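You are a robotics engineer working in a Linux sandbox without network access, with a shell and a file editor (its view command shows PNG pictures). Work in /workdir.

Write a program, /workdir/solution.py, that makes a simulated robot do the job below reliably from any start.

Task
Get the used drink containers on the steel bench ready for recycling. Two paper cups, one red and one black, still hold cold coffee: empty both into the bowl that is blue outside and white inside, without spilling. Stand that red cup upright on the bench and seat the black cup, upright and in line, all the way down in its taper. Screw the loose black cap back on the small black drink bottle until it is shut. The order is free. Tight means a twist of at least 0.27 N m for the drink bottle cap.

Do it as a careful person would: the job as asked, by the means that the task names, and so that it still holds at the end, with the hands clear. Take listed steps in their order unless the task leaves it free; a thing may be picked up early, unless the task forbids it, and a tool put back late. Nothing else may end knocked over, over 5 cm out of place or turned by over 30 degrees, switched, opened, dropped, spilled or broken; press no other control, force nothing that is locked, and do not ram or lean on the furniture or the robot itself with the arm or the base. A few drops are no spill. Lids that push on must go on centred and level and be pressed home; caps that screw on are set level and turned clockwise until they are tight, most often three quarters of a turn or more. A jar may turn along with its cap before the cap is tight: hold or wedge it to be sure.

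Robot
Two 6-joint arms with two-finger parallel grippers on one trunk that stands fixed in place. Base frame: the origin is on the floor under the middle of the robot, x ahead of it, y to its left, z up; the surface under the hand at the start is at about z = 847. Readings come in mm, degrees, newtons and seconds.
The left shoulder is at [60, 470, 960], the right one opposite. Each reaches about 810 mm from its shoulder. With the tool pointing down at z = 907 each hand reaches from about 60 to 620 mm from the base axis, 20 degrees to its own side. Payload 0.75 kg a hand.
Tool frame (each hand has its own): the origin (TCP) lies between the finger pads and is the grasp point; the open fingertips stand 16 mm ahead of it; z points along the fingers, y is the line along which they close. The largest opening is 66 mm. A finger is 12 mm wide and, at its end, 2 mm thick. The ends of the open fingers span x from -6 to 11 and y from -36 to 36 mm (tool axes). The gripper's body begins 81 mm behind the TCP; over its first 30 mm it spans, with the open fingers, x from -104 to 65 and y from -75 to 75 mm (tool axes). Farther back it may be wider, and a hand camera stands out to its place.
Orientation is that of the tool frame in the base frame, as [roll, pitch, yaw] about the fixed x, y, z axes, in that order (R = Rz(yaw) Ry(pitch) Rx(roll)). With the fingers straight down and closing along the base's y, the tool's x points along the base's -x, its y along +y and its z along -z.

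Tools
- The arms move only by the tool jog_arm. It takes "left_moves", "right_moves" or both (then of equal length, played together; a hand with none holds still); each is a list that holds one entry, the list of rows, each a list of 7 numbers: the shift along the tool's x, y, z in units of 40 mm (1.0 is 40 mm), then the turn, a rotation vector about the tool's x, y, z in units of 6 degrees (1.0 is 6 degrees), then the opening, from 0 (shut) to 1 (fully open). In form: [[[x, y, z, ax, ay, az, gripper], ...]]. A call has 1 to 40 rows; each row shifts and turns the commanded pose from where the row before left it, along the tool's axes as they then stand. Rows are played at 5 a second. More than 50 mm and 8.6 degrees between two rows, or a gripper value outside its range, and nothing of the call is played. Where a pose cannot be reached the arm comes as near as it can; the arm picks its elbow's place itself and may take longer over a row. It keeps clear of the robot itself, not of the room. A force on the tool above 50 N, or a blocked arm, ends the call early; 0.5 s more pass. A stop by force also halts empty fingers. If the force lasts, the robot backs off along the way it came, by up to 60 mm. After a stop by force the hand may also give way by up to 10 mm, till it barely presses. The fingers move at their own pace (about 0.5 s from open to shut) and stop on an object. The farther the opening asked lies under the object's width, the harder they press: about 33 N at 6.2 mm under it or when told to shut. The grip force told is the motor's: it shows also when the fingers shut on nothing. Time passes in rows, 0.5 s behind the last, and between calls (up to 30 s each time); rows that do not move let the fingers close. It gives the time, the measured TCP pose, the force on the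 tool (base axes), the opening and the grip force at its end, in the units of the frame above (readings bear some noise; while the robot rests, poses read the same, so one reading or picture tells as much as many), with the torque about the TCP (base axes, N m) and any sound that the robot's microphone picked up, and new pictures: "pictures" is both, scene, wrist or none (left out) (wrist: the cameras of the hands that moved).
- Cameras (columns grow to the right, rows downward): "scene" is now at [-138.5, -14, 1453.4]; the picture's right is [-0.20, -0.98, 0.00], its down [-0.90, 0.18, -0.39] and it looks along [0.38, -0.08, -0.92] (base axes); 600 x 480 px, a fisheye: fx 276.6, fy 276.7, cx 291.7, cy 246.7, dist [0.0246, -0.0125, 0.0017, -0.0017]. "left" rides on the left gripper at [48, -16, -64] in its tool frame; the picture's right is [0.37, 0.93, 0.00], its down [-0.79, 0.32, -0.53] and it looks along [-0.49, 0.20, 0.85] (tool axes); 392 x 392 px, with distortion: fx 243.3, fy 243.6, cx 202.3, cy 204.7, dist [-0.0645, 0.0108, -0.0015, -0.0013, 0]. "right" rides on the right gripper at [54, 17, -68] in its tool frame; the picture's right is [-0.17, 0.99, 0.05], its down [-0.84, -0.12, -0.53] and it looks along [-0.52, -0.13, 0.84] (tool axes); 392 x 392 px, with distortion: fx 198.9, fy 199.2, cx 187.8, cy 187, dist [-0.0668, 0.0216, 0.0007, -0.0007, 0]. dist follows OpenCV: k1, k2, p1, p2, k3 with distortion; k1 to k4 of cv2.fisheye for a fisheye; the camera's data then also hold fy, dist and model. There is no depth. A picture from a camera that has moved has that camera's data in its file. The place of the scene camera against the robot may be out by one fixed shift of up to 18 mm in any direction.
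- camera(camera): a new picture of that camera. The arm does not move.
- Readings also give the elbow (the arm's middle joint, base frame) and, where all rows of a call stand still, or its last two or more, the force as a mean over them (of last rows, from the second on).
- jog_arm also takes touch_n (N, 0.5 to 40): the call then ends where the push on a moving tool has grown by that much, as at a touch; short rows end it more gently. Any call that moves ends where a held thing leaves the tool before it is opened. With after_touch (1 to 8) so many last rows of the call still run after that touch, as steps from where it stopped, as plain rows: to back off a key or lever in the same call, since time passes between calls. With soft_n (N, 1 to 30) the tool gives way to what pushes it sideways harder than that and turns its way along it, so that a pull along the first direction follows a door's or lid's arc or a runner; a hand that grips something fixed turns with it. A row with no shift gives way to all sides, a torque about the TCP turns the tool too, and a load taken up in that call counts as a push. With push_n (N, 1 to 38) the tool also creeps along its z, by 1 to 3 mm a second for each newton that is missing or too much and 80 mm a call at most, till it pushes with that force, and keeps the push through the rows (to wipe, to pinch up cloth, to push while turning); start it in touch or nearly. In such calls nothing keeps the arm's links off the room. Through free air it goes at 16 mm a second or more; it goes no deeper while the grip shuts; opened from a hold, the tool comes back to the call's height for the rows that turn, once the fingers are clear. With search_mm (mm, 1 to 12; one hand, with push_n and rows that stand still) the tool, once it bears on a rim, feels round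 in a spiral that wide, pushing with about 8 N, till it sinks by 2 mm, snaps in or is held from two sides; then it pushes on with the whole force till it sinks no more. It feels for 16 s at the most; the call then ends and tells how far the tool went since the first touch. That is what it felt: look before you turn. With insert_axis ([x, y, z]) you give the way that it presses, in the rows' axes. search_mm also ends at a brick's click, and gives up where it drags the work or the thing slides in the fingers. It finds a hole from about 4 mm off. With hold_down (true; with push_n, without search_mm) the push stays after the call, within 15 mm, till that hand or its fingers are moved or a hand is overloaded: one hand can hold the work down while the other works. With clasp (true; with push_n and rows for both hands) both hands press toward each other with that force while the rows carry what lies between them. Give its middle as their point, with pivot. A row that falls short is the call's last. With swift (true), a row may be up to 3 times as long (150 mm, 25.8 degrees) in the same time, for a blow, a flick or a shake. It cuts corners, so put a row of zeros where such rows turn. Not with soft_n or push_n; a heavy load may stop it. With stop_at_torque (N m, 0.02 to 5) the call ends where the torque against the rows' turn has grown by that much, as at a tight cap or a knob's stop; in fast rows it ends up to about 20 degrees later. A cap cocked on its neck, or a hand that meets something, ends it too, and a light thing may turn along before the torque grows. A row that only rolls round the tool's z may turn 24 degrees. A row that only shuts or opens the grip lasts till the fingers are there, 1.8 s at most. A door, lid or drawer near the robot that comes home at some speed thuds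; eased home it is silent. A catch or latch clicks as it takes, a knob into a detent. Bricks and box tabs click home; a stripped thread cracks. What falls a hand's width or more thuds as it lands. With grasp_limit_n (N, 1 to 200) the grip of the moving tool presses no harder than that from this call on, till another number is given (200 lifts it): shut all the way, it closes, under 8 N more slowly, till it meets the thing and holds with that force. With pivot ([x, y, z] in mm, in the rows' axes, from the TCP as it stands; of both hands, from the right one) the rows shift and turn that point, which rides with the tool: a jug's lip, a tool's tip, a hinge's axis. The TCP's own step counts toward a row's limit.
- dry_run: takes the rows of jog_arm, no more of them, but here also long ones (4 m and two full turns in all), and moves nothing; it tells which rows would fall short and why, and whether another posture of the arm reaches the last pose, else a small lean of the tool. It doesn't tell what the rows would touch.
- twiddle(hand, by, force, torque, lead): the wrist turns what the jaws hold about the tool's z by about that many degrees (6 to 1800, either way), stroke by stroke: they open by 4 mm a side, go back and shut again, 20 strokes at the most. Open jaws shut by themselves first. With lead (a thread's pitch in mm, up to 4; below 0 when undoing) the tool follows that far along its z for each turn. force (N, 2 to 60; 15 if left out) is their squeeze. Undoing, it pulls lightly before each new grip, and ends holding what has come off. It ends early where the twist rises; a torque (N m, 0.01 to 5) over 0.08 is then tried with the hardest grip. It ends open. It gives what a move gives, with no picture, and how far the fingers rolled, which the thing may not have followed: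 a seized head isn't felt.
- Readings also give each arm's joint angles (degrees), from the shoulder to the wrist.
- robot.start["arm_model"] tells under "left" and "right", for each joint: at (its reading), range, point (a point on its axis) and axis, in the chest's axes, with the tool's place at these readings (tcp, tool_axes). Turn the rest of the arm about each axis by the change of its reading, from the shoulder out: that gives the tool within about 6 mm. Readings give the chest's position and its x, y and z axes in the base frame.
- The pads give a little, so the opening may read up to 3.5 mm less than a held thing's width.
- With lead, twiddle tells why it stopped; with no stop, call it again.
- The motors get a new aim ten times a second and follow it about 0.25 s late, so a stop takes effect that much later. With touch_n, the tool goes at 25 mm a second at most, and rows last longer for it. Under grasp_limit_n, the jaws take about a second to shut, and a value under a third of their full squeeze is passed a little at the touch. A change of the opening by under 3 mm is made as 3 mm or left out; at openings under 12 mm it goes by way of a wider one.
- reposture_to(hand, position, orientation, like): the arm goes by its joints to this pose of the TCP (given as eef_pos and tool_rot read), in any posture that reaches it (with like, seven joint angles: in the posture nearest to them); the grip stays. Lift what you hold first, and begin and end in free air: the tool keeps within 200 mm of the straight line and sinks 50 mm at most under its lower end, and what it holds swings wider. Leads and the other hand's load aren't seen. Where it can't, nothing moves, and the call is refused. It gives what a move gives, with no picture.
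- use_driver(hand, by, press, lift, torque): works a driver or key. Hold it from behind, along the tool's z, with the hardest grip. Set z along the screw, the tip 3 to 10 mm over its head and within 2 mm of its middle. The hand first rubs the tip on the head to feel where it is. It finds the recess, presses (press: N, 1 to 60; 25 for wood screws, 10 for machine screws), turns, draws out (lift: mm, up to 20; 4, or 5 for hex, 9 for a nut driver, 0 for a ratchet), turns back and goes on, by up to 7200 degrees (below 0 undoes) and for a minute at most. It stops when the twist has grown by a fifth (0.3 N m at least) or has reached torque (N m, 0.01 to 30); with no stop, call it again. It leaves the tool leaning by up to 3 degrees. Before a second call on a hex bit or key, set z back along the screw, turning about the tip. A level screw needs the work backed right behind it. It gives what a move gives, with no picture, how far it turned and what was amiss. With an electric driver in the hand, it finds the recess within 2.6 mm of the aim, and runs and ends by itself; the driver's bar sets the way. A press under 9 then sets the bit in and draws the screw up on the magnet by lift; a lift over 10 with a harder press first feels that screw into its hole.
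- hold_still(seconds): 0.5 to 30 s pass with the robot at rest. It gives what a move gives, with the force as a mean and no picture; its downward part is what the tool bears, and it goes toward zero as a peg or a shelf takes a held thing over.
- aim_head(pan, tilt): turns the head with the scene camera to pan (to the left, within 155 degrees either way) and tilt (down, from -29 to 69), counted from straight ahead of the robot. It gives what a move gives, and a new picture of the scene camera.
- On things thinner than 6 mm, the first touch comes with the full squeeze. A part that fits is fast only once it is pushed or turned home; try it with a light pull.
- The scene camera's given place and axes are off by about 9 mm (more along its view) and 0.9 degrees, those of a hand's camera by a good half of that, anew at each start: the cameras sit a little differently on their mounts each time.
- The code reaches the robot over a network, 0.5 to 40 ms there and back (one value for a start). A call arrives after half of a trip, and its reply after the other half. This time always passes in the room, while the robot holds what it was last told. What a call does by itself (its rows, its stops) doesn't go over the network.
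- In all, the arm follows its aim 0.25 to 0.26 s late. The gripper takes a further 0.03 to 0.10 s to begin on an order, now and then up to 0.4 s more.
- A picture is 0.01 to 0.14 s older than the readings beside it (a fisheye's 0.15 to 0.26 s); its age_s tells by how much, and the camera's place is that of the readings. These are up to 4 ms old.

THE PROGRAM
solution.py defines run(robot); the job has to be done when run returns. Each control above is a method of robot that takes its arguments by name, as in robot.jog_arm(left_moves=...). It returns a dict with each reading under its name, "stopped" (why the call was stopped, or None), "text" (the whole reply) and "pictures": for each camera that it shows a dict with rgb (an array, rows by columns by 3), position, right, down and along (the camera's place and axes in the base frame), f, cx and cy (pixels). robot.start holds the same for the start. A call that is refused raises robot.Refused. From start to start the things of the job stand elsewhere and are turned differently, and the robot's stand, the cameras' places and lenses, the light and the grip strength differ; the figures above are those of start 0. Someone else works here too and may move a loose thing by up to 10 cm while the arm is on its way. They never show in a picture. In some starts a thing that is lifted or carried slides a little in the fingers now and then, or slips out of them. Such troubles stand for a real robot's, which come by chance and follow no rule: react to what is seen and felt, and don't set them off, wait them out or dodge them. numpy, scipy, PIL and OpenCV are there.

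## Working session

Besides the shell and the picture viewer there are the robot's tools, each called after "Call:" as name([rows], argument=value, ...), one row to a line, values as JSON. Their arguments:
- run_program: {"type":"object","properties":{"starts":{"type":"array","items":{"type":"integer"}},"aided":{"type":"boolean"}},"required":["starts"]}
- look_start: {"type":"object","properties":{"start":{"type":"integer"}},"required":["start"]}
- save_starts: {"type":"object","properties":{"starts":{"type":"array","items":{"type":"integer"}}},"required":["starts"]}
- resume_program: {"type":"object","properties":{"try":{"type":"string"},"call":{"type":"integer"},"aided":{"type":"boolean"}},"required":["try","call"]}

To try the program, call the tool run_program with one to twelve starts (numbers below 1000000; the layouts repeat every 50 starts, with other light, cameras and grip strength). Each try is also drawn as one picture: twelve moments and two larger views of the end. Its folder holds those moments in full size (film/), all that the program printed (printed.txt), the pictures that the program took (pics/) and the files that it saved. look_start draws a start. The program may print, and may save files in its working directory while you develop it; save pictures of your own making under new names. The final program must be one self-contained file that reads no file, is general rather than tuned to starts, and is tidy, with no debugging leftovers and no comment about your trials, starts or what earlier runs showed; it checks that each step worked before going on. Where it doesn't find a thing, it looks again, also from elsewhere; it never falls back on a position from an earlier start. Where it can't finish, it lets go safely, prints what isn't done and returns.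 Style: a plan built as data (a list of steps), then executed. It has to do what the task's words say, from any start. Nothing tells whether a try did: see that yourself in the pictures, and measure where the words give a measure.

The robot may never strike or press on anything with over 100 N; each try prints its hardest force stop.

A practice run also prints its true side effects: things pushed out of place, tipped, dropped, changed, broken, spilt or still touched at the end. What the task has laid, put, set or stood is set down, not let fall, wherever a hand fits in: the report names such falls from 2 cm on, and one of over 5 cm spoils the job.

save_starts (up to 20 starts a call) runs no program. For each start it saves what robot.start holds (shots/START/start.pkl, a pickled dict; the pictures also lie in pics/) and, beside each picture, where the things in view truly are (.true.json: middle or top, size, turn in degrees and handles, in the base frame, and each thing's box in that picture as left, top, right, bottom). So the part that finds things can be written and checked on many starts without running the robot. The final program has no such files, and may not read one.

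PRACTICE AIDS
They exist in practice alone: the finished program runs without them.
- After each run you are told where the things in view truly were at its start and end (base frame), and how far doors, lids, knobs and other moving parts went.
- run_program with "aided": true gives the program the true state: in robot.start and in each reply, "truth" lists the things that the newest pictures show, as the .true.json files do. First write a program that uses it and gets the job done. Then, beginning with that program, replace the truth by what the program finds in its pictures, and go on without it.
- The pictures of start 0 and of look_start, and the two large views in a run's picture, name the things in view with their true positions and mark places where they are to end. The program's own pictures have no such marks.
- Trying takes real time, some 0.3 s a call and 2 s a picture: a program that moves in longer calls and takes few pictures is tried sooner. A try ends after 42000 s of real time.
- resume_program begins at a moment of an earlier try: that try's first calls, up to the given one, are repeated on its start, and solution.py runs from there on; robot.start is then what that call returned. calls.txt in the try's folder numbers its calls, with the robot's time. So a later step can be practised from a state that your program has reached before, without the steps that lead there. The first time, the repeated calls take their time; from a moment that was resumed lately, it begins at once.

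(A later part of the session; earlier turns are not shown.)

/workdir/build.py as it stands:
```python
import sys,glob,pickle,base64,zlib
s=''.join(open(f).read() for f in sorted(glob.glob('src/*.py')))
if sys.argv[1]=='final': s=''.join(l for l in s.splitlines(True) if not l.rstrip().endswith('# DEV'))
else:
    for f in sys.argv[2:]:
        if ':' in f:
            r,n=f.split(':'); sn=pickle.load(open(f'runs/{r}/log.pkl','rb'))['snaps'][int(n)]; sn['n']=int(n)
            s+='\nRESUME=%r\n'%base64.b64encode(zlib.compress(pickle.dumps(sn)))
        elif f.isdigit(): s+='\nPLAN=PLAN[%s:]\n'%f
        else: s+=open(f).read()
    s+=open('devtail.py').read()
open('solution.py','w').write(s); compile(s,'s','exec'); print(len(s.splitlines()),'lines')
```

```bash
cd /workdir && cat src/h_bottle.py src/i_plan.py devtail.py ed.py show.sh views.py dev.py t_dry.py; ls runs
```

```text
# ---------------------------------------------------------------- the bottle

WRIST_END = 155.0
OVER_MOUTH = 22.0
THREAD_PITCH = 2.8
TIGHT_READING = 0.36


def over_neck(hand, grip, bottle, height):
    """The upright tool pose with the cap's lower edge this high over the bottle's foot."""
    R = tool_axes(heading_of(bottle - shoulder(hand)), 90)
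    return Pose(bottle + Z * height + CAP.middle - R @ grip(CAP.middle), R)


def capping_cost(world, hand, bottle):
    """The cost for a hand to turn the cap on a bottle at this place, while the other steadies it."""
    poses = [over_neck(hand, SCREWING_GRIP, bottle, BOTTLE.height + height) for height in (-10, OVER_MOUTH)]
    turning = Planner(world, hand, ["bottle"]).cost(*poses)
    if turning == np.inf:
        return turning
    return turning + cheapest(ways_to(Planner(world, OTHER[hand], ["bottle", "cap"]), STEADYING_GRIP, bottle))[0]


@dataclass
class Capping:
    """The hand that turns the cap, and where bottle and cap are to stand before that."""
    hand: str
    bottle: Shift
    cap: Shift

    def costs(self, world):
        costs = [capping_cost(world, self.hand, self.bottle.spot)]
        for shift in (self.bottle, self.cap):
            costs.append(0 if world.has_room(shift.name, shift.spot) else np.inf)
            if shift.hand:
                costs += [reach_cost(world, shift.hand, shift.name, shift.grip, place) for place in (None, shift.spot)]
            world = world.imagined({shift.name: shift.spot})
        return costs + [reach_cost(world, self.hand, "cap", SCREWING_GRIP)]


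def plan_cap_shift(rig, world, hand):
    return plan_shift(rig, world, "cap", functools.partial(reach_cost, world, hand, "cap", SCREWING_GRIP))


def plan_capping(rig, world):
    def plan(_, hand):
        cost, bottle = plan_shift(rig, world, "bottle", functools.partial(capping_cost, world, hand),
                                  lambda spot: plan_cap_shift(rig, world.imagined({"bottle": spot}), hand)[0])
        return cost, bottle and Capping(hand, bottle, plan_cap_shift(rig, world.imagined({"bottle": bottle.spot}), hand)[1])

    return cheapest_refined([(plan_cap_shift(rig, world.imagined({"bottle": None}), hand)[0]
                              + plan_shift(rig, world, "bottle", functools.partial(capping_cost, world, hand))[0], hand)
                             for hand in HANDS], plan)


def meet_at_bottle(rig, hand, grip):
    """Bring one hand over the neck, and grip the bottle with the other."""
    world, holder = rig.world, rig.arms[OTHER[hand]]
    place = world.place("bottle")
    rig.arms[hand].travel(over_neck(hand, grip, place, BOTTLE.height + OVER_MOUTH))
    held = close_on(rig, holder.hand, "bottle", STEADYING_GRIP)
    world.put("bottle", (holder.pose @ held)(BOTTLE.middle), 2.0)
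    if np.linalg.norm(world.place("bottle") - place) > 15:
        rig.arms[hand].travel(over_neck(hand, grip, world.place("bottle"), BOTTLE.height + OVER_MOUTH))


def aim_at_mouth(rig, hand):
    """Look at the bottle's mouth past the cap, and bring the cap right over it."""
    world, arm = rig.world, rig.arms[hand]
    grip = check_grip(rig, hand, around=False)
    if angle_between(grip.axis, -Z) > 12:
        raise Trouble("the cap sits askew in the fingers")
    places = []
    for aside in (30, 24, 36, 20):
        over = over_neck(hand, grip, world.place("bottle"), BOTTLE.height + 12)
        arm.slide(over.shifted(-aside * over.R[:, 0]), pace=GENTLE)
        place = world.sight_mouth(rig.picture(hand), world.place("bottle"))
        if place is None:
            continue
        for earlier in places:
            if np.linalg.norm(place - earlier) < 2.5:
                over = over_neck(hand, grip, (place + earlier) / 2, BOTTLE.height + 7)
                arm.move_to(over, within=0.9)
                return over
        places.append(place)
    raise Trouble("the bottle's mouth can't be seen")


def start_cap(rig):
    """Set the cap level on the neck, and turn it until the thread has drawn it in."""
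    world = rig.world
    rig.locate("bottle", "cap")
    cost, capping = plan_capping(rig, world)
    carry_out(rig, cost, capping and capping.bottle)
    hand = capping.hand
    rig.locate("bottle", "cap")
    carry_out(rig, *plan_cap_shift(rig, world, hand))
    meet_at_bottle(rig, hand, take(rig, hand, "cap", SCREWING_GRIP))
    trace("step", "seating", hand)  # DEV
    seat_cap(rig, hand)


def seat_cap(rig, hand):
    world, arm = rig.world, rig.arms[hand]
    for _ in range(4):
        over = aim_at_mouth(rig, hand)
        grip = world.held[hand][1]
        trace("over", rig)  # DEV
        lower_to_touch(arm, over, 15, lag=6)
        trace("edge", (arm.pose @ grip).p[2] - world.bench, rig)  # DEV
        jammed = arm.roll(WRIST_END - arm.wound, grip(CAP.middle), THREAD_PITCH, stop_at_torque=0.15)
        sunk = world.bench + BOTTLE.height - (arm.pose @ grip).p[2]
        trace("turned", sunk, rig)  # DEV
        if not jammed and 2 < sunk < 14:
            del world.held[hand]
            world.put("bottle", (arm.pose @ grip).p, 2.0)
            world.shapes["bottle"] = CAPPED_BOTTLE
            return
        arm.roll(-20 - arm.wound, grip(CAP.middle), -THREAD_PITCH)
        arm.slide(arm.pose.shifted(Z * (sunk + 12)))
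    raise Trouble("the cap doesn't find the bottle's thread")


def tighten_cap(rig):
    """Turn the cap, stroke by stroke, until the wrist reads a twist well over what counts as tight."""
    world, grip = rig.world, SCREWING_GRIP
    hand = next((hand for hand in HANDS if rig.arms[hand].engaged == "cap"), None)
    if not hand:
        rig.locate("bottle")
        cost, shift, hand = cheapest((*plan_shift(rig, world, "bottle", functools.partial(capping_cost, world, hand)), hand)
                                     for hand in HANDS)
        carry_out(rig, cost, shift)
        rig.arms[hand].set_gap(2 * CAP.radius + 18)
        meet_at_bottle(rig, hand, grip)
        rig.arms[hand].engaged = "cap"
        rig.arms[hand].move_to(over_neck(hand, grip, world.place("bottle"), SEATED_CAP))
    arm, holder = rig.arms[hand], rig.arms[OTHER[hand]]
    holder.set_gap(NARROWEST["bottle"], grasp_limit_n=16)
    centre = flat(world.place("bottle")) + Z * (arm.pose.p[2] - 1.5)
    for squeeze in (18, 22, 28, 34):
        arm.set_gap(2 * CAP.radius + 14)
        arm.roll(-WRIST_END - arm.wound, np.zeros(3))
        arm.move_to(Pose(centre, swing(arm.pose.axis, -Z) @ arm.pose.R))
        arm.set_gap(0, grasp_limit_n=squeeze)
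        trace("regrip", rig)  # DEV
        if abs(arm.reading.gap - 2 * CAP.radius) > 4:
            raise Trouble("the fingers missed the cap")
        if arm.roll(2 * WRIST_END - 40, np.zeros(3), THREAD_PITCH + 5, step=7, stop_at_torque=0.09):
            for _ in range(20):
                trace("twist", arm.wound, arm.reading.twist, holder.reading.gap, rig)  # DEV
                if arm.reading.twist > TIGHT_READING:
                    let_go(rig, hand, back=35)
                    let_go(rig, holder.hand)
                    return
                arm.roll(3, np.zeros(3), 0.5)
    raise Trouble("the cap doesn't get tight")


# ---------------------------------------------------------------- the plan

def clear_hands(rig):
    """Let go of what the hands grip, set down what they carry, and park them."""
    for hand in sorted(HANDS, key=lambda hand: (hand in rig.world.held, rig.arms[hand].engaged == "bottle")):
        for _ in range(TRIES):
            try:
                if hand in rig.world.held:
                    put_away(rig, hand)
                elif rig.arms[hand].engaged:
                    let_go(rig, hand)
                rig.park(hand)
                break
            except Trouble as trouble:
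                print(f"While clearing the hands: {trouble}")
                trace("Trouble", trouble)  # DEV


def inspect(rig):
    clear_hands(rig)
    seen = rig.look("scene")
    trace("final", seen)  # DEV


@dataclass
class Step:
    what: str
    action: object
    arguments: tuple = ()
    after: tuple = ("find the things",)


PLAN = [
    Step("find the things", Rig.survey, after=()),
    Step("empty the red cup", empty_cup, ("red cup",)),
    Step("stand the red cup on the bench", stand_red_cup, after=("empty the red cup",)),
    Step("empty the black cup", empty_cup, ("black cup",)),
    Step("seat the black cup in the red one", nest_cups, after=("stand the red cup on the bench", "empty the black cup")),
    Step("set the cap on the bottle", start_cap),
    Step("tighten the cap", tighten_cap, after=("set the cap on the bottle",)),
    Step("check the result", inspect),
]
TRIES = 3


def attempt(rig, step):
    for _ in range(TRIES):
        trace("step", step.what)  # DEV
        try:
            step.action(rig, *step.arguments)
            return True
        except Trouble as trouble:
            print(f"Trying to {step.what}: {trouble}")
            trace("Trouble", trouble)  # DEV
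            clear_hands(rig)
    return False


def run(robot):
    rig, to_do = Rig(robot), [step.what for step in PLAN]
    for step in PLAN:
        if not set(step.after) & set(to_do) and attempt(rig, step):
            to_do.remove(step.what)
    clear_hands(rig)
    print("Not done: " + "; ".join(to_do) if to_do else "All steps are done.")


# ================================================================ development only
import pickle, traceback, time, base64, zlib
T0 = time.time()
np.set_printoptions(precision=1, suppress=True, linewidth=200, floatmode='fixed')
OUT = open('out.txt', 'w', buffering=1); DEVS = dict(n=0, views=[], truth=None, calls=[], snaps={})
def say(*a): print(*[f'{x:.2f}' if isinstance(x, (float, np.floating)) else x for x in a], file=OUT)
def trace(kind, *a):
    if kind == 'call':
        c, args, r = a; DEVS['n'] += 1
        h = args.get('hand') or ('left' if 'left_moves' in args else 'right')
        rows = args.get(h + '_moves', [[]])[0]
        text = [l for l in r['text'].split('\n') if l and not re.match(r'(clock|left_|right_|chest|head|left joints|right joints|truth)', l)]
        say(f"  c{DEVS['n']} t{r['clock']:.0f} w{time.time() - T0:.0f}/{time.process_time():.0f} {c if c != 'jog_arm' else ''} {h[0]} {len(rows)}r", {k: v for k, v in args.items() if 'moves' not in k} or '',
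            'z%.1f' % r[h + '_eef_pos'][2], 'F', np.array(r[h + '_contact_force']), 'gap', r[h + '_finger_gap'], r[h + '_finger_force'], r['stopped'] or '', ('TEXT ' + ' | '.join(text)) if text else '')
        DEVS['calls'].append((c, args, {k: v for k, v in r.items() if k != 'pictures'}))
        DEVS['snaps'][DEVS['n']] = snap()
    elif kind == 'sight':
        view, name, shape, fit, pose, mask, suits, red, miss, chi = a
        say(f'    sight v{vid(view)} {view.camera} {name} ag {fit.agreement:.2f} seen {fit.seen:.2f} chi {chi:.0f}', miss, '' if suits else 'UNSUITED', 'MISS' if not suits or chi > 25 or fit.agreement < FAIR_AGREEMENT else '')
        DEVS['views'][vid(view)][1].append((name, view.pixels(pose(shape.outline(pose.inverse().p, 60)[0])), view.pixels(fit.pose(shape.outline(fit.pose.inverse().p, 60)[0]))))
    elif kind == 'looks' or kind == 'candidate' and a[2] <= 0: pass
    elif kind == 'step': DEVS['snaps'][DEVS['n']] = snap(); say('STEP', DEVS['n'], *a)
    elif any(isinstance(x, Rig) for x in a): say(' ', kind, *[x for x in a if not isinstance(x, Rig)], truth_of('bottle', kind))
    else: say('   ' if kind in ('settle', 'candidate') else '', kind, *a)
def truth_of(word, kind):
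    g = DEVS['rig']
    if 'truth' not in g.robot.start: return ''
    h = next((h for h in HANDS if g.arms[h].engaged == 'bottle'), 'scene'); r = g.robot.camera(camera=h); DEVS['n'] += 1
    T = [t for t in r['truth'] if word in t['name']]; DEVS['calls'].append(('camera', dict(v=vid(View(h, r['pictures'][h], g.world.readings)), kind=kind), dict(truth=r['truth'])))
    return f"v{len(DEVS['views']) - 1} TRUE " + (f"cap-bottle {np.subtract(T[1]['centre'], T[0]['centre'])} yaw {T[0].get('yaw')} {T[1].get('yaw')} tilt {T[0]['tilt']} {T[1]['tilt']} est err {(g.world.place('bottle') - T[0]['centre'] + 81 * Z)}" if len(T) == 2 else '?')
def snap(full=True):
    g = DEVS['rig']; w = g.world; t = lambda p: (p.p.tolist(), p.R.tolist())
    return dict(x=w.x.tolist(), P=w.P.tolist(), part=dict(w.part), mounts={h: t(m) for h, m in w.mounts.items()}, standing=list(w.standing), held={h: (n, t(p)) for h, (n, p) in w.held.items()},
                shapes={n: s.profile for n, s in w.shapes.items()}, homes={n: p.tolist() for n, p in g.homes.items()}, spots=np.array(g.bare_spots).round(1).tolist() if full else None, arms={h: (t(a.command), a.opening, a.sense.tolist(), a.trim.tolist(), a.engaged) for h, a in g.arms.items()})
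def restore(g, s):
    w = g.world; t = lambda p: Pose(np.array(p[0]), np.array(p[1]))
    w.x, w.P, w.part, w.standing = np.array(s['x']), np.array(s['P']), s['part'], s['standing']
    w.mounts = {h: t(m) for h, m in s['mounts'].items()}; w.held = {h: (n, t(p)) for h, (n, p) in s['held'].items()}; g.homes = {n: np.array(p) for n, p in s['homes'].items()}
    for n, p in s['shapes'].items(): w.shapes[n] = __import__('dataclasses').replace(w.shapes[n], profile=p)
    for h, a in s['arms'].items(): A = g.arms[h]; A.command, A.opening, A.sense, A.trim = t(a[0]), a[1], np.array(a[2]), np.array(a[3]); A.engaged = a[4]
    DEVS['n'] = s['n']; g.bare_spots = list(np.array(s['spots']))
def vid(view):
    for i, v in enumerate(DEVS['views']):
        if v[0] is view: return i
    DEVS['views'].append((view, [])); return len(DEVS['views']) - 1
_picture = Rig.picture
def _pic(self, camera):
    v = _picture(self, camera); DEVS['n'] += 1; say(f"  c{DEVS['n']} picture v{vid(v)} {camera}"); return v
Rig.picture = _pic
_init = Rig.__init__
def _ini(self, robot): _init(self, robot); DEVS['rig'] = self; 'RESUME' in globals() and restore(self, pickle.loads(zlib.decompress(base64.b64decode(RESUME))))
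Rig.__init__ = _ini
_run = run
def run(robot):
    try: _run(robot)
    except Exception: say(traceback.format_exc()); print(traceback.format_exc()[-400:])
    finally: pickle.dump(dict(views=[(v.camera, v.data, {h: (r.pose.p, r.pose.R, r.joints, r.gap) for h, r in v.readings.items()}, o) for v, o in DEVS['views']], calls=DEVS['calls'], snaps=DEVS['snaps'], mounts={h: (m.p, m.R) for h, m in DEVS['rig'].world.mounts.items()}, x=DEVS['rig'].world.x), open('log.pkl', 'wb'))
def sub(f,a,b):
    f=name(f); s=open(f).read(); assert s.count(a)==1,(f,a,s.count(a)); open(f,'w').write(s.replace(a,b))
def between(f,a,b,new):
    f=name(f); s=open(f).read(); i=s.index(a); j=s.index(b,i+1) if b else len(s); open(f,'w').write(s[:i]+new+s[j:])
def name(f):
    import glob
    return glob.glob(f'/workdir/src/{f}_*')[0] if len(f)==1 else f
#!/bin/bash
# show.sh RUNGLOB PATTERN
for R in runs/$1*; do echo "== $R"; grep -E "${2:-STEP|Trouble|Error|TEXT|shift}" $R/out.txt | sed 's/  */ /g' | cut -c1-${3:-150}; grep -E " c[0-9]+ t" $R/out.txt | tail -1 | cut -c1-30; done
import sys,pickle,cv2,numpy as np
from mont import mont
# views.py cols scale run:i,j,k run:i-j
ims=[];lab=[];k=float(sys.argv[2])
for a in sys.argv[3:]:
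    r,ii=a.split(':'); V=pickle.load(open(f'runs/{r}/log.pkl','rb'))['views']
    for t in ii.split(','):
        t=t.split('-')
        for i in range(int(t[0]),min(int(t[-1])+1,len(V))):
            c,d,_,o=V[i]; im=cv2.resize(d['rgb'],None,fx=k*(1.3 if c=='scene' else 1),fy=k*(1.3 if c=='scene' else 1),interpolation=cv2.INTER_CUBIC); kk=k*(1.3 if c=='scene' else 1)
            im=(255*(im/255.)**.7).astype(np.uint8)
            for n,p,f in o[:8]:
                for P,col in ((p,(0,255,0)),(f,(255,0,0))):
                    for u in P[::2] if col[1] else P: cv2.circle(im,((u+.5)*kk-.5).round().astype(int).tolist(),0 if k<1.2 else 1,col,-1)
            if c=='scene': im=im[int(90*kk):int(391*kk),int(150*kk):int(451*kk)]
            ims.append(im); lab.append(f'{r[4:]} v{i} {c}')
mont(ims,int(sys.argv[1]),'tmp/a.png',lab,rgb=True)
import os; os.environ['OMP_NUM_THREADS']='1'; os.environ['OPENBLAS_NUM_THREADS']='1'
import glob,pickle,sys,time,geo
from mont import mont
exec(''.join(open(f).read() for f in sorted(glob.glob('/workdir/src/*.py'))))
np.set_printoptions(precision=1,suppress=True,linewidth=200,floatmode='fixed')
EV=[]
def trace(*a): EV.append(a)
def true_places(T):
    o={}
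    for t in T:
        n={'used paper cup':'black cup' if 'red cup' in o else 'red cup','used bowl':'bowl','empty drink bottle':'bottle','drink bottle cap':'cap'}.get(t['name'])
        if n: o[n]=np.array(t['centre'],float)-Z*SHAPES[n].height/2
    return o
def draw(view,items,mask=None,k=2):
    im=cv2.resize(view.data['rgb'],None,fx=k,fy=k,interpolation=cv2.INTER_CUBIC)
    if mask is not None: im[cv2.resize(mask,None,fx=k,fy=k)<.5,2]|=96
    for shape,pose,c in items:
        for p in view.pixels(pose(shape.outline(pose.inverse().p,60)[0])): cv2.circle(im,((p+.5)*k-.5).round().astype(int).tolist(),1,c,-1)
    return im
def load(run):
    L=pickle.load(open(f'/workdir/runs/{run}/log.pkl','rb'))
    V=[View(c,d,{h:Reading(Pose(r[0],r[1]),r[2],r[3],None) for h,r in R.items()}) for c,d,R,o in L['views']]
    w=World(V[0].readings); w.x=L['x']; w.mounts={h:Pose(*m) for h,m in L['mounts'].items()}
    return L,V,w
def at(L,w,n):
    s=L['snaps'][max(k for k in L['snaps'] if k<=n)]; t=lambda p:Pose(np.array(p[0]),np.array(p[1]))
    w.x,w.P,w.part,w.standing=np.array(s['x']),np.array(s['P']),dict(s['part']),list(s['standing']); w.held={h:(n,t(p)) for h,(n,p) in s['held'].items()}
    for n,p in s['shapes'].items(): w.shapes[n]=__import__('dataclasses').replace(w.shapes[n],profile=p)
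# kinematic dry run of the whole plan with perfect perception
from dev import *
import dev, t_reach, traceback
dev.friction_lead=lambda *a:0
class Fake:
    class Refused(Exception): pass
    def __init__(s,st):
        s.start=geo.start(st); R=read_arms(s.start); s.pose={h:R[h].pose for h in HANDS}; s.gap={h:66 for h in HANDS}; s.rows=0; s.calls=0; s.tw=0
    def reply(s,stop=None):
        r=dict(stopped=stop,text='')
        for h in HANDS:
            q=solve_joints(h,s.pose[h]); assert q is not None and abs(q[5])<175 and abs(q[3])<175 and q[4]<126,q
            r.update({h+'_eef_pos':s.pose[h].p,h+'_tool_rot':Rotation.from_matrix(s.pose[h].R).as_euler('xyz',degrees=True),h+'_joint angles':np.insert(q,2,0),h+'_finger_gap':s.gap[h],h+'_moment':Z*.5})
        return r
    def jog_arm(s,**k):
        h='left' if 'left_moves' in k else 'right'; s.calls+=1
        for r in k[h+'_moves'][0]:
            q0=solve_joints(h,s.pose[h]); s.pose[h]=s.pose[h]@Pose(np.array(r[:3])*40,turn(np.array(r[3:6])*6)); s.rows+=1; s.reply()
            assert np.abs(solve_joints(h,s.pose[h])-q0).max()<30,'jump'
            e=s.rig.arms[h].engaged; s.gap[h]=max(66*r[6],1.9*SHAPES[e].radius if e else 0)
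        return s.reply('torque' if k.get('stop_at_torque')==.13 else None)
    def reposture_to(s,**k): return s.reply()
    hold_still=reposture_to
def job(st,moved=None):
    EV.clear(); t=time.time(); F=Fake(st); W=t_reach.ideal(st); out=[]
    homes={n:W.place(n) for n in W.standing}
    if moved is not None:
        g=np.random.default_rng(st*100+moved); n=list(SHAPES)[moved%5]
        for _ in range(100):
            p=W.place(n)+turn(Z*g.uniform(0,360))@X*g.uniform(50,100)
            if all(np.linalg.norm(p-W.place(o))>SHAPES[o].radius+SHAPES[n].radius+15 for o in W.standing if o!=n): W.put(n,p,1); out.append(f'[{n} {(p-homes[n])[:2].round()}]'); break
    def survey(g):
        F.rig=g
        for h in HANDS: g.park(h)
        g.world.x=W.x; g.world.standing=W.standing; g.homes=homes
        for h in HANDS: g.pictures_from_lookouts(h)
    def spots(g,o):
        hull=cv2.convexHull(np.array([p[:2] for p in homes.values()],np.float32))
        B=[t for t in geo.truth(st,'scene') if 'bench' in t['name']][0]; Rb=turn(Z*B['yaw']); loc=lambda p:(p-B['top'])@Rb; back=max(loc(homes[n])[1]*np.sign(Rb[0,1]) for n in ('bowl','bottle'))
        g.bare_spots=[p for p in grid(np.arange(250,700,25),np.arange(-350,351,25),[W.bench]) if cv2.pointPolygonTest(hull,p[:2].tolist(),True)>=-70 and (np.abs(loc(p)[:2])<np.array(B['size'])/2-55).all() and loc(p)[1]*np.sign(Rb[0,1])<back]
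    Rig.note_bare_spots=spots; PLAN[0].action=survey; Rig.picture=lambda g,c:None; World.study=lambda w,v:list(w.standing); World.sight_in_hand=lambda w,v,n,g:g
    def touch(arm,pose,most,lag=0): arm.slide(pose.shifted(-Z*{14:5,18:9,12:10}[most])); return True
    dev.lower_to_touch=touch; dev.holds_against_pull=lambda a:True; dev.print=lambda *a:out.append(a[0][:90]) if 'All' not in a[0] and a[0][:90] not in out else 0
    try: run(F)
    except Exception: out.append(traceback.format_exc()[-200:].replace(chr(10),' '))
    o=[f'{e[2][:3]}>{e[3][0]}({e[4][0]:.0f},{e[4][1]:.0f}) {e[1]:.1f}' if e[0]=='shift' else f'put{e[2]:.1f}' if e[0]=='put' else f'pour {e[1][0]}{e[2]:.1f}/{e[3][2]:.0f}' for e in EV if e[0]=='shift' and e[3] or e[0] in('put','pour')]
    return f'{st} {time.time()-t:.0f}s {F.rows}r '+' '.join(dict.fromkeys(o))+' '+' | '.join(out)
if __name__=='__main__':
    from multiprocessing import Pool
    for o in Pool(2).imap(job,[int(a) for a in sys.argv[1:]] or range(40)): print(o,flush=True)
003_start0
004_start0
004_start12
004_start5
004_start8
005_start2
005_start22
005_start3
005_start32
005_start36
005_start4
005_start6
005_start9
006_start0
006_start1
006_start3
007_start0
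008_start0
009_start0
010_start0
011_start0
012_start20
012_start27
013_start20
014_start20
015_start20
016_start1
016_start27
016_start8
017_start1
017_start27
017_start30
017_start35
018_start35
019_start35
020_start35
```

```bash
cd /workdir && python3 build.py dev && df -h /workdir | tail -1
```

```text
1774 lines
/dev/vda        252G  3.3G   78G   4% /
```

Call:
run_program(starts=[2,3,4,5,6,9,11,22], aided=true)

```text
start 2: the program ran to its end; ended at 790 s after 621 calls; force stops 2, the hardest at 50 N; side effects: litter cup tipped; litter bottle/cap tipped; litter cup broken; something was spilt; picture: runs/021_start2/film.png
truly, at the start (base frame, mm): used paper cup middle [480.0, 131.0, 888.0], turned -131.0 degrees; used bowl middle [546.0, 9.0, 893.0], turned 122.0 degrees; steel bench top top [1023.0, 182.0, 859.0], turned -135.0 degrees; used paper cup middle [605.0, 222.0, 888.0], turned 5.0 degrees; empty drink bottle middle [455.0, -240.0, 940.0], turned -141.0 degrees; drink bottle cap middle [447.0, -66.0, 865.0], turned 169.0 degrees
truly, at the end (base frame, mm): used paper cup middle [457.0, 47.0, 888.0], turned -45.0 degrees; used bowl middle [548.0, 8.0, 893.0], turned 124.0 degrees; steel bench top top [1023.0, 182.0, 859.0], turned -135.0 degrees; used paper cup middle [300.0, 211.0, 30.0], turned -112.0 degrees; empty drink bottle middle [416.0, -159.0, 940.0], turned 125.0 degrees; dryer start button middle [549.0, -601.0, 1199.0], slid to -0.0 (shut 0.0, open 4.0); drink bottle cap middle [438.0, -291.0, 865.0], turned -162.0 degrees
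truly, parts that move: dryer start button slides from 0 (shut) to 4 (open) mm: -0 at the start, -0 to -0 on the way, -0 at the end; steel bench drawer slides from 0 (shut) to 605 (open) mm: 0 at the start, 0 to 0 on the way, 0 at the end
Trying to seat the black cup in the red one: the black cup didn't seat in the red one
Trying to seat the black cup in the red one: the black cup didn't seat in the red one
While clearing the hands: the black cup didn't meet the bench
While clearing the hands: the black cup didn't meet the bench
While clearing the hands: the black cup didn't meet the bench
Trying to seat the black cup in the red one: the black cup didn't seat in the red one
While clearing the hands: the black cup didn't meet the bench
While clearing the hands: the black cup didn't meet the bench
While clearing the hands: the black cup didn't meet the bench
Trying to set the cap on the bottle: there is no free way for the left arm
While clearing the hands: the black cup didn't meet the bench
While clearing the hands: the black cup didn't meet the bench
While clearing the hands: the black cup didn't meet the bench
Trying to set the cap on the bottle: there is no free way for the left arm
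While clearing the hands: the black cup didn't meet the bench
While clearing the hands: the black cup didn't meet the bench
While clearing the hands: the black cup didn't meet the bench
Trying to set the cap on the bottle: there is no free way for the left arm
While clearing the hands: the black cup didn't meet the bench
While clearing the hands: the black cup didn't meet the bench
While clearing the hands: the black cup didn't meet the bench
While clearing the hands: the black cup didn't meet the bench
While clearing the hands: the black cup didn't meet the bench
While clearing the hands: the black cup didn't meet the bench
While clearing the hands: the black cup isn't standing where it was set down
Not done: seat the black cup in the red one; set the cap on the bottle; tighten the cap

start 3: the program ran to its end; ended at 414 s after 237 calls; force stops 0; side effects: none; picture: runs/021_start3/film.png
truly, at the start (base frame, mm): used paper cup middle [364.0, -37.0, 888.0], turned 166.0 degrees; used bowl middle [501.0, 147.0, 893.0], turned -172.0 degrees; steel bench top top [598.0, 476.0, 859.0], turned -87.0 degrees; used paper cup middle [309.0, 114.0, 888.0], turned -91.0 degrees; empty drink bottle middle [435.0, -44.0, 940.0], turned 174.0 degrees; drink bottle cap middle [377.0, -128.0, 865.0], turned -78.0 degrees; used fork middle [448.0, 394.0, 870.0], turned -68.0 degrees
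truly, at the end (base frame, mm): used paper cup middle [395.0, 40.0, 888.0], turned -171.0 degrees; used bowl middle [501.0, 147.0, 893.0], turned -172.0 degrees; steel bench top top [598.0, 476.0, 859.0], turned -87.0 degrees; used paper cup middle [395.0, 40.0, 915.0], turned -99.0 degrees; empty drink bottle middle [325.0, -54.0, 940.0], turned 73.0 degrees; used fork middle [448.0, 394.0, 870.0], turned -68.0 degrees; used teaspoon middle [549.0, 413.0, 866.0], turned -85.0 degrees; drink bottle cap middle [325.0, -54.0, 1018.0], turned 61.0 degrees
truly, parts that move: steel bench drawer slides from 0 (shut) to 605 (open) mm: 0 at the start, 0 to 0 on the way, 0 at the end
All steps are done.

start 4: the program ran to its end; ended at 379 s after 215 calls; force stops 0; side effects: none; picture: runs/021_start4/film.png
truly, at the start (base frame, mm): used paper cup middle [323.0, -223.0, 873.0], turned -6.0 degrees; used bowl middle [500.0, 40.0, 878.0], turned -1.0 degrees; steel bench top top [687.0, 345.0, 844.0], turned -96.0 degrees; used paper cup middle [327.0, 11.0, 873.0], turned 40.0 degrees; empty drink bottle middle [455.0, -241.0, 925.0], turned 110.0 degrees; drink bottle cap middle [397.0, -208.0, 850.0], turned -155.0 degrees; used fork middle [501.0, 252.0, 855.0], turned -67.0 degrees
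truly, at the end (base frame, mm): used paper cup middle [389.0, -104.0, 873.0], turned 4.0 degrees; used bowl middle [500.0, 40.0, 878.0], turned -1.0 degrees; steel bench top top [687.0, 345.0, 844.0], turned -96.0 degrees; used paper cup middle [389.0, -104.0, 901.0], turned 9.0 degrees; empty drink bottle middle [322.0, -104.0, 925.0], turned 14.0 degrees; drink bottle cap middle [322.0, -104.0, 1003.0], turned -74.0 degrees; used fork middle [501.0, 252.0, 855.0], turned -67.0 degrees
truly, parts that move: steel bench drawer slides from 0 (shut) to 605 (open) mm: 0 at the start, 0 to 0 on the way, 0 at the end
All steps are done.

start 5: the program ran to its end; ended at 778 s after 583 calls; force stops 0; side effects: litter cup tipped; litter cup broken; picture: runs/021_start5/film.png
truly, at the start (base frame, mm): used paper cup middle [440.0, 13.0, 884.0], turned 141.0 degrees; used bowl middle [567.0, -59.0, 889.0], turned -98.0 degrees; steel bench top top [639.0, 445.0, 855.0], turned -84.0 degrees; used paper cup middle [445.0, 196.0, 884.0], turned 158.0 degrees; empty drink bottle middle [529.0, -199.0, 936.0], turned -80.0 degrees; drink bottle cap middle [470.0, -166.0, 861.0], turned -105.0 degrees
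truly, at the end (base frame, mm): used paper cup middle [417.0, 3.0, 884.0], turned 149.0 degrees; used bowl middle [567.0, -59.0, 889.0], turned -98.0 degrees; steel bench top top [639.0, 445.0, 855.0], turned -84.0 degrees; used paper cup middle [543.0, -51.0, 898.0], turned 137.0 degrees; empty drink bottle middle [529.0, -199.0, 936.0], turned -80.0 degrees; used fork middle [551.0, 248.0, 866.0], turned -88.0 degrees; drink bottle cap middle [470.0, -166.0, 861.0], turned -105.0 degrees; used teaspoon middle [640.0, 296.0, 862.0], turned -76.0 degrees; steel bench drawer middle [471.0, 426.0, 713.0], slid to 0.0 (shut 0.0, open 605.0)
truly, parts that move: steel bench drawer slides from 0 (shut) to 605 (open) mm: 0 at the start, 0 to 0 on the way, 0 at the end
Trying to seat the black cup in the red one: the black cup didn't seat in the red one
While clearing the hands: the black cup didn't meet the bench
While clearing the hands: the black cup didn't meet the bench
While clearing the hands: the black cup didn't meet the bench
Trying to seat the black cup in the red one: the black cup didn't seat in the red one
While clearing the hands: the black cup didn't meet the bench
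While clearing the hands: the black cup didn't meet the bench
While clearing the hands: the black cup didn't meet the bench
Trying to seat the black cup in the red one: the black cup didn't seat in the red one
While clearing the hands: the black cup didn't meet the bench
While clearing the hands: the black cup didn't meet the bench
While clearing the hands: the black cup didn't meet the bench
Trying to set the cap on the bottle: the bottle keeps evading the right hand
While clearing the hands: the black cup didn't meet the bench
While clearing the hands: the black cup didn't meet the bench
While clearing the hands: the black cup didn't meet the bench
Trying to set the cap on the bottle: the bottle keeps evading the right hand
While clearing the hands: the black cup didn't meet the bench
While clearing the hands: the black cup didn't meet the bench
While clearing the hands: the black cup didn't meet the bench
Trying to set the cap on the bottle: the bottle keeps evading the right hand
While clearing the hands: the black cup didn't meet the bench
While clearing the hands: the black cup didn't meet the bench
While clearing the hands: the black cup didn't meet the bench
While clearing the hands: the black cup didn't meet the bench
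While clearing the hands: the black cup didn't meet the bench
While clearing the hands: the black cup didn't meet the bench
While clearing the hands: the black cup didn't meet the bench
While clearing the hands: the black cup didn't meet the bench
While clearing the hands: the black cup didn't meet the bench
Not done: seat the black cup in the red one; set the cap on the bottle; tighten the cap

start 6: the program ran to its end; ended at 857 s after 630 calls; force stops 0; side effects: litter cup tipped; litter cup broken; picture: runs/021_start6/film.png
truly, at the start (base frame, mm): used paper cup middle [269.0, 52.0, 885.0], turned -170.0 degrees; used bowl middle [451.0, 71.0, 890.0], turned 112.0 degrees; steel bench top top [613.0, 487.0, 856.0], turned -89.0 degrees; used paper cup middle [352.0, 268.0, 885.0], turned 105.0 degrees; empty drink bottle middle [307.0, -66.0, 937.0], turned 150.0 degrees; used fork middle [438.0, 398.0, 867.0], turned -108.0 degrees; drink bottle cap middle [384.0, -96.0, 862.0], turned -92.0 degrees; used teaspoon middle [538.0, 414.0, 863.0], turned -98.0 degrees
truly, at the end (base frame, mm): used paper cup middle [263.0, 32.0, 885.0], turned -180.0 degrees; used bowl middle [451.0, 71.0, 890.0], turned 112.0 degrees; used paper cup middle [470.0, 62.0, 898.0], turned 101.0 degrees; empty drink bottle middle [307.0, -66.0, 937.0], turned 150.0 degrees; used fork middle [438.0, 398.0, 867.0], turned -108.0 degrees; steel bench drawer middle [444.0, 485.0, 714.0], slid to 0.0 (shut 0.0, open 605.0); drink bottle cap middle [403.0, -146.0, 862.0], turned -91.0 degrees; used teacup middle [687.0, 514.0, 891.0], turned -80.0 degrees; return tray middle [775.0, 406.0, 867.0], turned -80.0 degrees; used plate middle [798.0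, 334.0, 870.0], turned -80.0 degrees
truly, parts that move: steel bench drawer slides from 0 (shut) to 605 (open) mm: 0 at the start, 0 to 0 on the way, 0 at the end
Trying to seat the black cup in the red one: the black cup didn't seat in the red one
While clearing the hands: the black cup didn't meet the bench
While clearing the hands: the black cup didn't meet the bench
While clearing the hands: the black cup didn't meet the bench
Trying to seat the black cup in the red one: the black cup didn't seat in the red one
While clearing the hands: the black cup didn't meet the bench
While clearing the hands: the black cup didn't meet the bench
While clearing the hands: the black cup didn't meet the bench
Trying to seat the black cup in the red one: the black cup didn't seat in the red one
While clearing the hands: the black cup didn't meet the bench
While clearing the hands: the black cup didn't meet the bench
While clearing the hands: the black cup didn't meet the bench
Trying to set the cap on the bottle: the bottle keeps evading the left hand
While clearing the hands: the black cup didn't meet the bench
While clearing the hands: the black cup didn't meet the bench
While clearing the hands: the black cup didn't meet the bench
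Trying to set the cap on the bottle: the bottle keeps evading the left hand
While clearing the hands: the black cup didn't meet the bench
While clearing the hands: the black cup didn't meet the bench
While clearing the hands: the black cup didn't meet the bench
Trying to set the cap on the bottle: the bottle keeps evading the left hand
While clearing the hands: the black cup didn't meet the bench
While clearing the hands: the black cup didn't meet the bench
While clearing the hands: the black cup didn't meet the bench
While clearing the hands: the black cup didn't meet the bench
While clearing the hands: the black cup didn't meet the bench
While clearing the hands: the black cup didn't meet the bench
While clearing the hands: the black cup didn't meet the bench
While clearing the hands: the black cup didn't meet the bench
While clearing the hands: the black cup didn't meet the bench
Not done: seat the black cup in the red one; set the cap on the bottle; tighten the cap

start 9: the program ran to its end; ended at 427 s after 272 calls; force stops 0; side effects: litter bottle was pushed out of place; picture: runs/021_start9/film.png
truly, at the start (base frame, mm): used paper cup middle [437.0, 59.0, 889.0], turned 104.0 degrees; used bowl middle [661.0, 136.0, 894.0], turned 160.0 degrees; steel bench top top [721.0, 500.0, 860.0], turned -87.0 degrees; used paper cup middle [426.0, 167.0, 889.0], turned -59.0 degrees; empty drink bottle middle [722.0, -173.0, 941.0], turned -76.0 degrees; drink bottle cap middle [515.0, -112.0, 866.0], turned -36.0 degrees
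truly, at the end (base frame, mm): used paper cup middle [534.0, 222.0, 889.0], turned 20.0 degrees; used bowl middle [661.0, 136.0, 894.0], turned 160.0 degrees; steel bench top top [721.0, 500.0, 860.0], turned -87.0 degrees; used paper cup middle [534.0, 222.0, 916.0], turned -153.0 degrees; empty drink bottle middle [399.0, 172.0, 941.0], turned -39.0 degrees; drink bottle cap middle [399.0, 172.0, 1019.0], turned -22.0 degrees
truly, parts that move: steel bench drawer slides from 0 (shut) to 605 (open) mm: 0 at the start, 0 to 0 on the way, 0 at the end; dryer start button slides from 0 (shut) to 4 (open) mm: -0 at the start, -0 to -0 on the way, -0 at the end
All steps are done.

start 11: the program ran to its end; ended at 583 s after 533 calls; force stops 0; side effects: litter cup tipped; spilled 4 ml or g; used bowl was pushed out of place; something was spilt; picture: runs/021_start11/film.png
truly, at the start (base frame, mm): used paper cup middle [515.0, 90.0, 882.0], turned 68.0 degrees; used bowl middle [535.0, 267.0, 887.0], turned 169.0 degrees; steel bench top top [617.0, 669.0, 853.0], turned -85.0 degrees; used paper cup middle [369.0, 197.0, 882.0], turned 166.0 degrees; empty drink bottle middle [542.0, -8.0, 934.0], turned 54.0 degrees; drink bottle cap middle [434.0, 49.0, 859.0], turned -137.0 degrees
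truly, at the end (base frame, mm): used bowl middle [466.0, 248.0, 887.0], turned 144.0 degrees; used paper cup middle [369.0, 197.0, 882.0], turned 166.0 degrees; empty drink bottle middle [542.0, -8.0, 934.0], turned 54.0 degrees; drink bottle cap middle [434.0, 49.0, 859.0], turned -137.0 degrees; dish rack middle [847.0, 80.0, 916.0], turned -85.0 degrees; used teaspoon middle [615.0, 498.0, 860.0], turned -80.0 degrees
truly, parts that move: steel bench drawer slides from 0 (shut) to 605 (open) mm: 0 at the start, 0 to 0 on the way, 0 at the end
 to stand the red cup on the bench: the red cup didn't meet the bench
While clearing the hands: the red cup didn't meet the bench
While clearing the hands: the red cup didn't meet the bench
While clearing the hands: the red cup didn't meet the bench
Trying to stand the red cup on the bench: the red cup didn't meet the bench
While clearing the hands: the red cup didn't meet the bench
While clearing the hands: the red cup didn't meet the bench
While clearing the hands: the red cup didn't meet the bench
Trying to empty the black cup: the black cup keeps evading the left hand
While clearing the hands: the red cup didn't meet the bench
While clearing the hands: the red cup didn't meet the bench
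While clearing the hands: the red cup didn't meet the bench
Trying to empty the black cup: the black cup keeps evading the left hand
While clearing the hands: the red cup didn't meet the bench
While clearing the hands: the red cup didn't meet the bench
While clearing the hands: the red cup didn't meet the bench
Trying to empty the black cup: the black cup keeps evading the left hand
While clearing the hands: the red cup didn't meet the bench
While clearing the hands: the red cup didn't meet the bench
While clearing the hands: the red cup didn't meet the bench
Trying to set the cap on the bottle: the things can't be brought within reach
While clearing the hands: the red cup didn't meet the bench
While clearing the hands: the red cup didn't meet the bench
While clearing the hands: the red cup didn't meet the bench
Trying to set the cap on the bottle: the things can't be brought within reach
While clearing the hands: the red cup didn't meet the bench
While clearing the hands: the red cup didn't meet the bench
While clearing the hands: the red cup didn't meet the bench
Trying to set the cap on the bottle: the things can't be brought within reach
While clearing the hands: the red cup didn't meet the bench
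While clearing the hands: the red cup didn't meet the bench
While clearing the hands: the red cup didn't meet the bench
While clearing the hands: the red cup didn't meet the bench

    put_away(rig, hand)
    ~~~~~~~~^^^^^^^^^^^
  File "solution.py", line 1267, in put_away
    set_down(rig, hand, spot)
    ~~~~~~~~^^^^^^^^^^^^^^^^^
  File "solution.py", line 1247, in set_down
    let_go(rig, hand)
    ~~~~~~^^^^^^^^^^^
  File "solution.py", line 1225, in let_go
    arm.set_gap(2 * rig.world.shapes[name].radius + 18)
                    ~~~~~~~~~~~~~~~~^^^^^^
KeyError: None

start 22: the program ran to its end; ended at 1117 s after 863 calls; force stops 0; side effects: litter cup tipped; litter cup broken; something was spilt; picture: runs/021_start22/film.png
truly, at the start (base frame, mm): used paper cup middle [288.0, -96.0, 886.0], turned 161.0 degrees; used bowl middle [511.0, 65.0, 891.0], turned -97.0 degrees; steel bench top top [647.0, 445.0, 857.0], turned -94.0 degrees; used paper cup middle [326.0, 157.0, 886.0], turned 4.0 degrees; empty drink bottle middle [558.0, -215.0, 938.0], turned 24.0 degrees; drink bottle cap middle [358.0, -117.0, 863.0], turned -123.0 degrees; used fork middle [522.0, 271.0, 868.0], turned -87.0 degrees
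truly, at the end (base frame, mm): used paper cup middle [456.0, -133.0, 879.0], turned 79.0 degrees; used bowl middle [511.0, 64.0, 891.0], turned -97.0 degrees; steel bench top top [647.0, 445.0, 857.0], turned -94.0 degrees; used paper cup middle [326.0, 157.0, 886.0], turned 4.0 degrees; empty drink bottle middle [282.0, -144.0, 938.0], turned 62.0 degrees; drink bottle cap middle [408.0, -234.0, 863.0], turned -65.0 degrees; dish rack middle [778.0, -175.0, 918.0], turned -94.0 degrees
truly, parts that move: steel bench drawer slides from 0 (shut) to 605 (open) mm: 0 at the start, 0 to 0 on the way, 0 at the end; dryer start button slides from 0 (shut) to 4 (open) mm: -0 at the start, -0 to -0 on the way, -0 at the end
h: the red cup didn't meet the bench
While clearing the hands: the red cup didn't meet the bench
While clearing the hands: the red cup didn't meet the bench
While clearing the hands: the red cup didn't meet the bench
Trying to stand the red cup on the bench: the red cup didn't meet the bench
While clearing the hands: the red cup didn't meet the bench
While clearing the hands: the red cup didn't meet the bench
While clearing the hands: the red cup didn't meet the bench
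Trying to empty the black cup: the black cup keeps evading the left hand
While clearing the hands: the red cup didn't meet the bench
While clearing the hands: the red cup didn't meet the bench
While clearing the hands: the red cup didn't meet the bench
Trying to empty the black cup: the black cup keeps evading the left hand
While clearing the hands: the red cup didn't meet the bench
While clearing the hands: the red cup didn't meet the bench
While clearing the hands: the red cup didn't meet the bench
Trying to empty the black cup: the black cup keeps evading the left hand
While clearing the hands: the red cup didn't meet the bench
While clearing the hands: the red cup didn't meet the bench
While clearing the hands: the red cup didn't meet the bench
Trying to set the cap on the bottle: the bottle keeps evading the left hand
While clearing the hands: the red cup didn't meet the bench
While clearing the hands: the red cup didn't meet the bench
While clearing the hands: the red cup didn't meet the bench
Trying to set the cap on the bottle: there is no free way for the left arm
While clearing the hands: the red cup didn't meet the bench
While clearing the hands: the red cup didn't meet the bench
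While clearing the hands: the red cup didn't meet the bench
Trying to set the cap on the bottle: the bottle keeps evading the left hand
While clearing the hands: the red cup didn't meet the bench
While clearing the hands: the red cup didn't meet the bench
While clearing the hands: the red cup didn't meet the bench
While clearing the hands: the red cup didn't meet the bench
While clearing the hands: the red cup didn't meet the bench
While clearing the hands: the red cup didn't meet the bench
While clearing the hands: the red cup didn't meet the bench
While clearing the hands: the red cup didn't meet the bench
While clearing the hands: the red cup didn't meet the bench
Not done: stand the red cup on the bench; empty the black cup; seat the black cup in the red one; set the cap on the bottle; tighten the cap
```

```bash
cd /workdir
cat tilt.py; for s in 5 6 11; do echo == $s; grep -nE "STEP|grasp_limit|tilt|UNSEEN|TEXT|hold_still|^ pour" runs/021_start$s/out.txt | sed 's/  */ /g' | cut -c1-170 | head -22; done
```

```text
import pickle,sys
for r in sys.argv[2:]:
    L=pickle.load(open(f'runs/{r}/log.pkl','rb')); o=[]
    for c,a,x in L['calls']:
        T=[t for t in x.get('truth',[]) if sys.argv[1] in t['name']]
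        if T and 'clock' in x and (not o or abs(T[0]['tilt']-o[-1][1])>1): o.append((int(x['clock']),T[0]['tilt'],int(T[0]['centre'][2])))
    print(r,' '.join(f't{a}:{b}°z{c}' for a,b,c in o[:14]))
== 5
1:STEP 0 find the things
4: c3 t5 w5/0 aim_head r 0r {'pan': 0, 'tilt': 42} z1156.9 F [-3.0 -0.8 -2.1] gap 66.00 0.00 
200:STEP 19 empty the red cup
232: c33 t54 w59/8 r 2r {'grasp_limit_n': 6} z913.4 F [ 4.4 10.0 0.0] gap 47.70 3.80 
236: pour right 1.18 [ 8.6 1.0 58.0 3.0]
242: pour right 1.20 [ 8.8 1.0 58.0 3.0]
250: pour right 1.12 [ 8.8 1.0 58.0 3.0]
253: c43 t80 w473/10 hold_still r 0r {'seconds': 2.5} z962.8 F [13.1 15.4 -4.7] gap 45.80 3.60 
256: tilt 106.07
258:STEP 45 stand the red cup on the bench
286: c60 t115 w612/23 r 2r z904.3 F [ 0.5 -2.1 -1.9] gap 44.70 1.30 stopped in row 2 (right hand): the held thing left the tool; the commanded pose is now the measured on
299:STEP 67 empty the black cup
354: c88 t149 w656/25 l 2r {'grasp_limit_n': 6} z906.2 F [11.0 -4.2 0.8] gap 46.40 2.90 
378: c100 t161 w676/26 l 1r z891.4 F [ 2.7 -2.3 0.8] gap 45.10 1.20 stopped in row 1 (left hand): the held thing left the tool; the commanded pose is now the measured one
408: c117 t188 w713/26 r 2r {'grasp_limit_n': 6} z917.1 F [ 7.5 21.5 -1.1] gap 46.90 7.80 
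412: pour right 1.26 [ 8.9 1.0 58.0 3.0]
417: pour right 1.29 [ 9.0 1.0 58.0 3.0]
425: pour right 1.36 [ 9.0 1.0 58.0 3.0]
428: c127 t216 w907/28 hold_still r 0r {'seconds': 2.5} z964.1 F [12.9 16.5 -4.6] gap 45.10 3.40 
431: tilt 108.14
432: c129 t220 w915/28 r 26r z992.1 F [5.0 3.4 3.1] gap 44.90 0.20 stopped in row 12 (right hand): the held thing left the tool; the commanded pose is now the measured on
433:STEP 129 seat the black cup in the red one
== 6
1:STEP 0 find the things
4: c3 t5 w5/0 aim_head r 0r {'pan': 0, 'tilt': 42} z1157.0 F [ 0.3 -0.6 -0.8] gap 66.00 0.10 
213:STEP 19 empty the red cup
245: c32 t53 w65/9 l 2r {'grasp_limit_n': 6} z905.1 F [-1.4 16.2 0.6] gap 47.80 4.30 
249: pour left 0.74 [ 4.2 -1.0 58.0 3.0]
254: pour left 0.76 [ 4.2 -1.0 58.0 3.0]
262: pour left 0.73 [ 4.2 -1.0 58.0 3.0]
265: c42 t80 w516/11 hold_still r 0r {'seconds': 2.5} z1160.5 F [-0.4 0.2 4.2] gap 66.00 0.10 
268: tilt 107.22
270:STEP 44 stand the red cup on the bench
285: c52 t110 w1104/23 l 2r z895.7 F [ 0.4 5.6 -0.2] gap 44.70 2.90 stopped in row 2 (left hand): the held thing left the tool; the commanded pose is now the measured one
301:STEP 60 empty the black cup
335: c72 t137 w1460/25 l 2r {'grasp_limit_n': 6} z920.3 F [-8.0 3.4 2.5] gap 48.40 3.70 
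340: pour left 0.76 [-85.6 1.0 58.0 3.0]
346: pour left 0.76 [-85.6 1.0 58.0 3.0]
356: pour left 0.74 [-85.5 1.0 58.0 3.0]
359: c82 t165 w1691/27 hold_still r 0r {'seconds': 2.5} z1160.7 F [-0.3 -0.2 -1.7] gap 66.00 0.00 
362: tilt 106.40
363: c84 t171 w1702/27 l 30r z995.9 F [-11.1 6.7 -6.0] gap 44.70 0.10 stopped in row 29 (left hand): the held thing left the tool; the commanded pose is now the measured 
364:STEP 84 seat the black cup in the red one
367: UNSEEN in hand black cup
372: UNSEEN in hand black cup
== 11
1:STEP 0 find the things
4: c3 t5 w5/0 aim_head r 0r {'pan': 0, 'tilt': 42} z1157.4 F [-0.3 1.1 -1.8] gap 66.00 0.10 
246:STEP 19 empty the red cup
293: c42 t61 w67/9 l 2r {'grasp_limit_n': 6} z909.0 F [-5.8 8.1 2.7] gap 46.10 5.80 
297: pour left 0.67 [-72.9 1.0 58.0 3.0]
303: pour left 0.72 [-72.9 1.0 58.0 3.0]
313: pour left 0.70 [-72.9 1.0 58.0 3.0]
315: c52 t94 w498/12 l 28r z959.0 F [-7.0 -1.7 -0.3] gap 44.50 0.00 stopped in row 28 (left hand): the held thing left the tool; the commanded pose is now the measured on
316: c53 t98 w587/12 hold_still r 0r {'seconds': 2.5} z1158.9 F [ 0.0 -1.3 -0.6] gap 66.00 0.00 TEXT heard: thud, thud
318: UNSEEN in hand red cup
319: tilt 107.60
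321:STEP 55 stand the red cup on the bench
325: UNSEEN in hand red cup
361: UNSEEN in hand red cup
384: UNSEEN in hand red cup
411: UNSEEN in hand red cup
433:STEP 109 stand the red cup on the bench
437: UNSEEN in hand red cup
460: UNSEEN in hand red cup
485: UNSEEN in hand red cup
521: UNSEEN in hand red cup
541:STEP 161 stand the red cup on the bench
```

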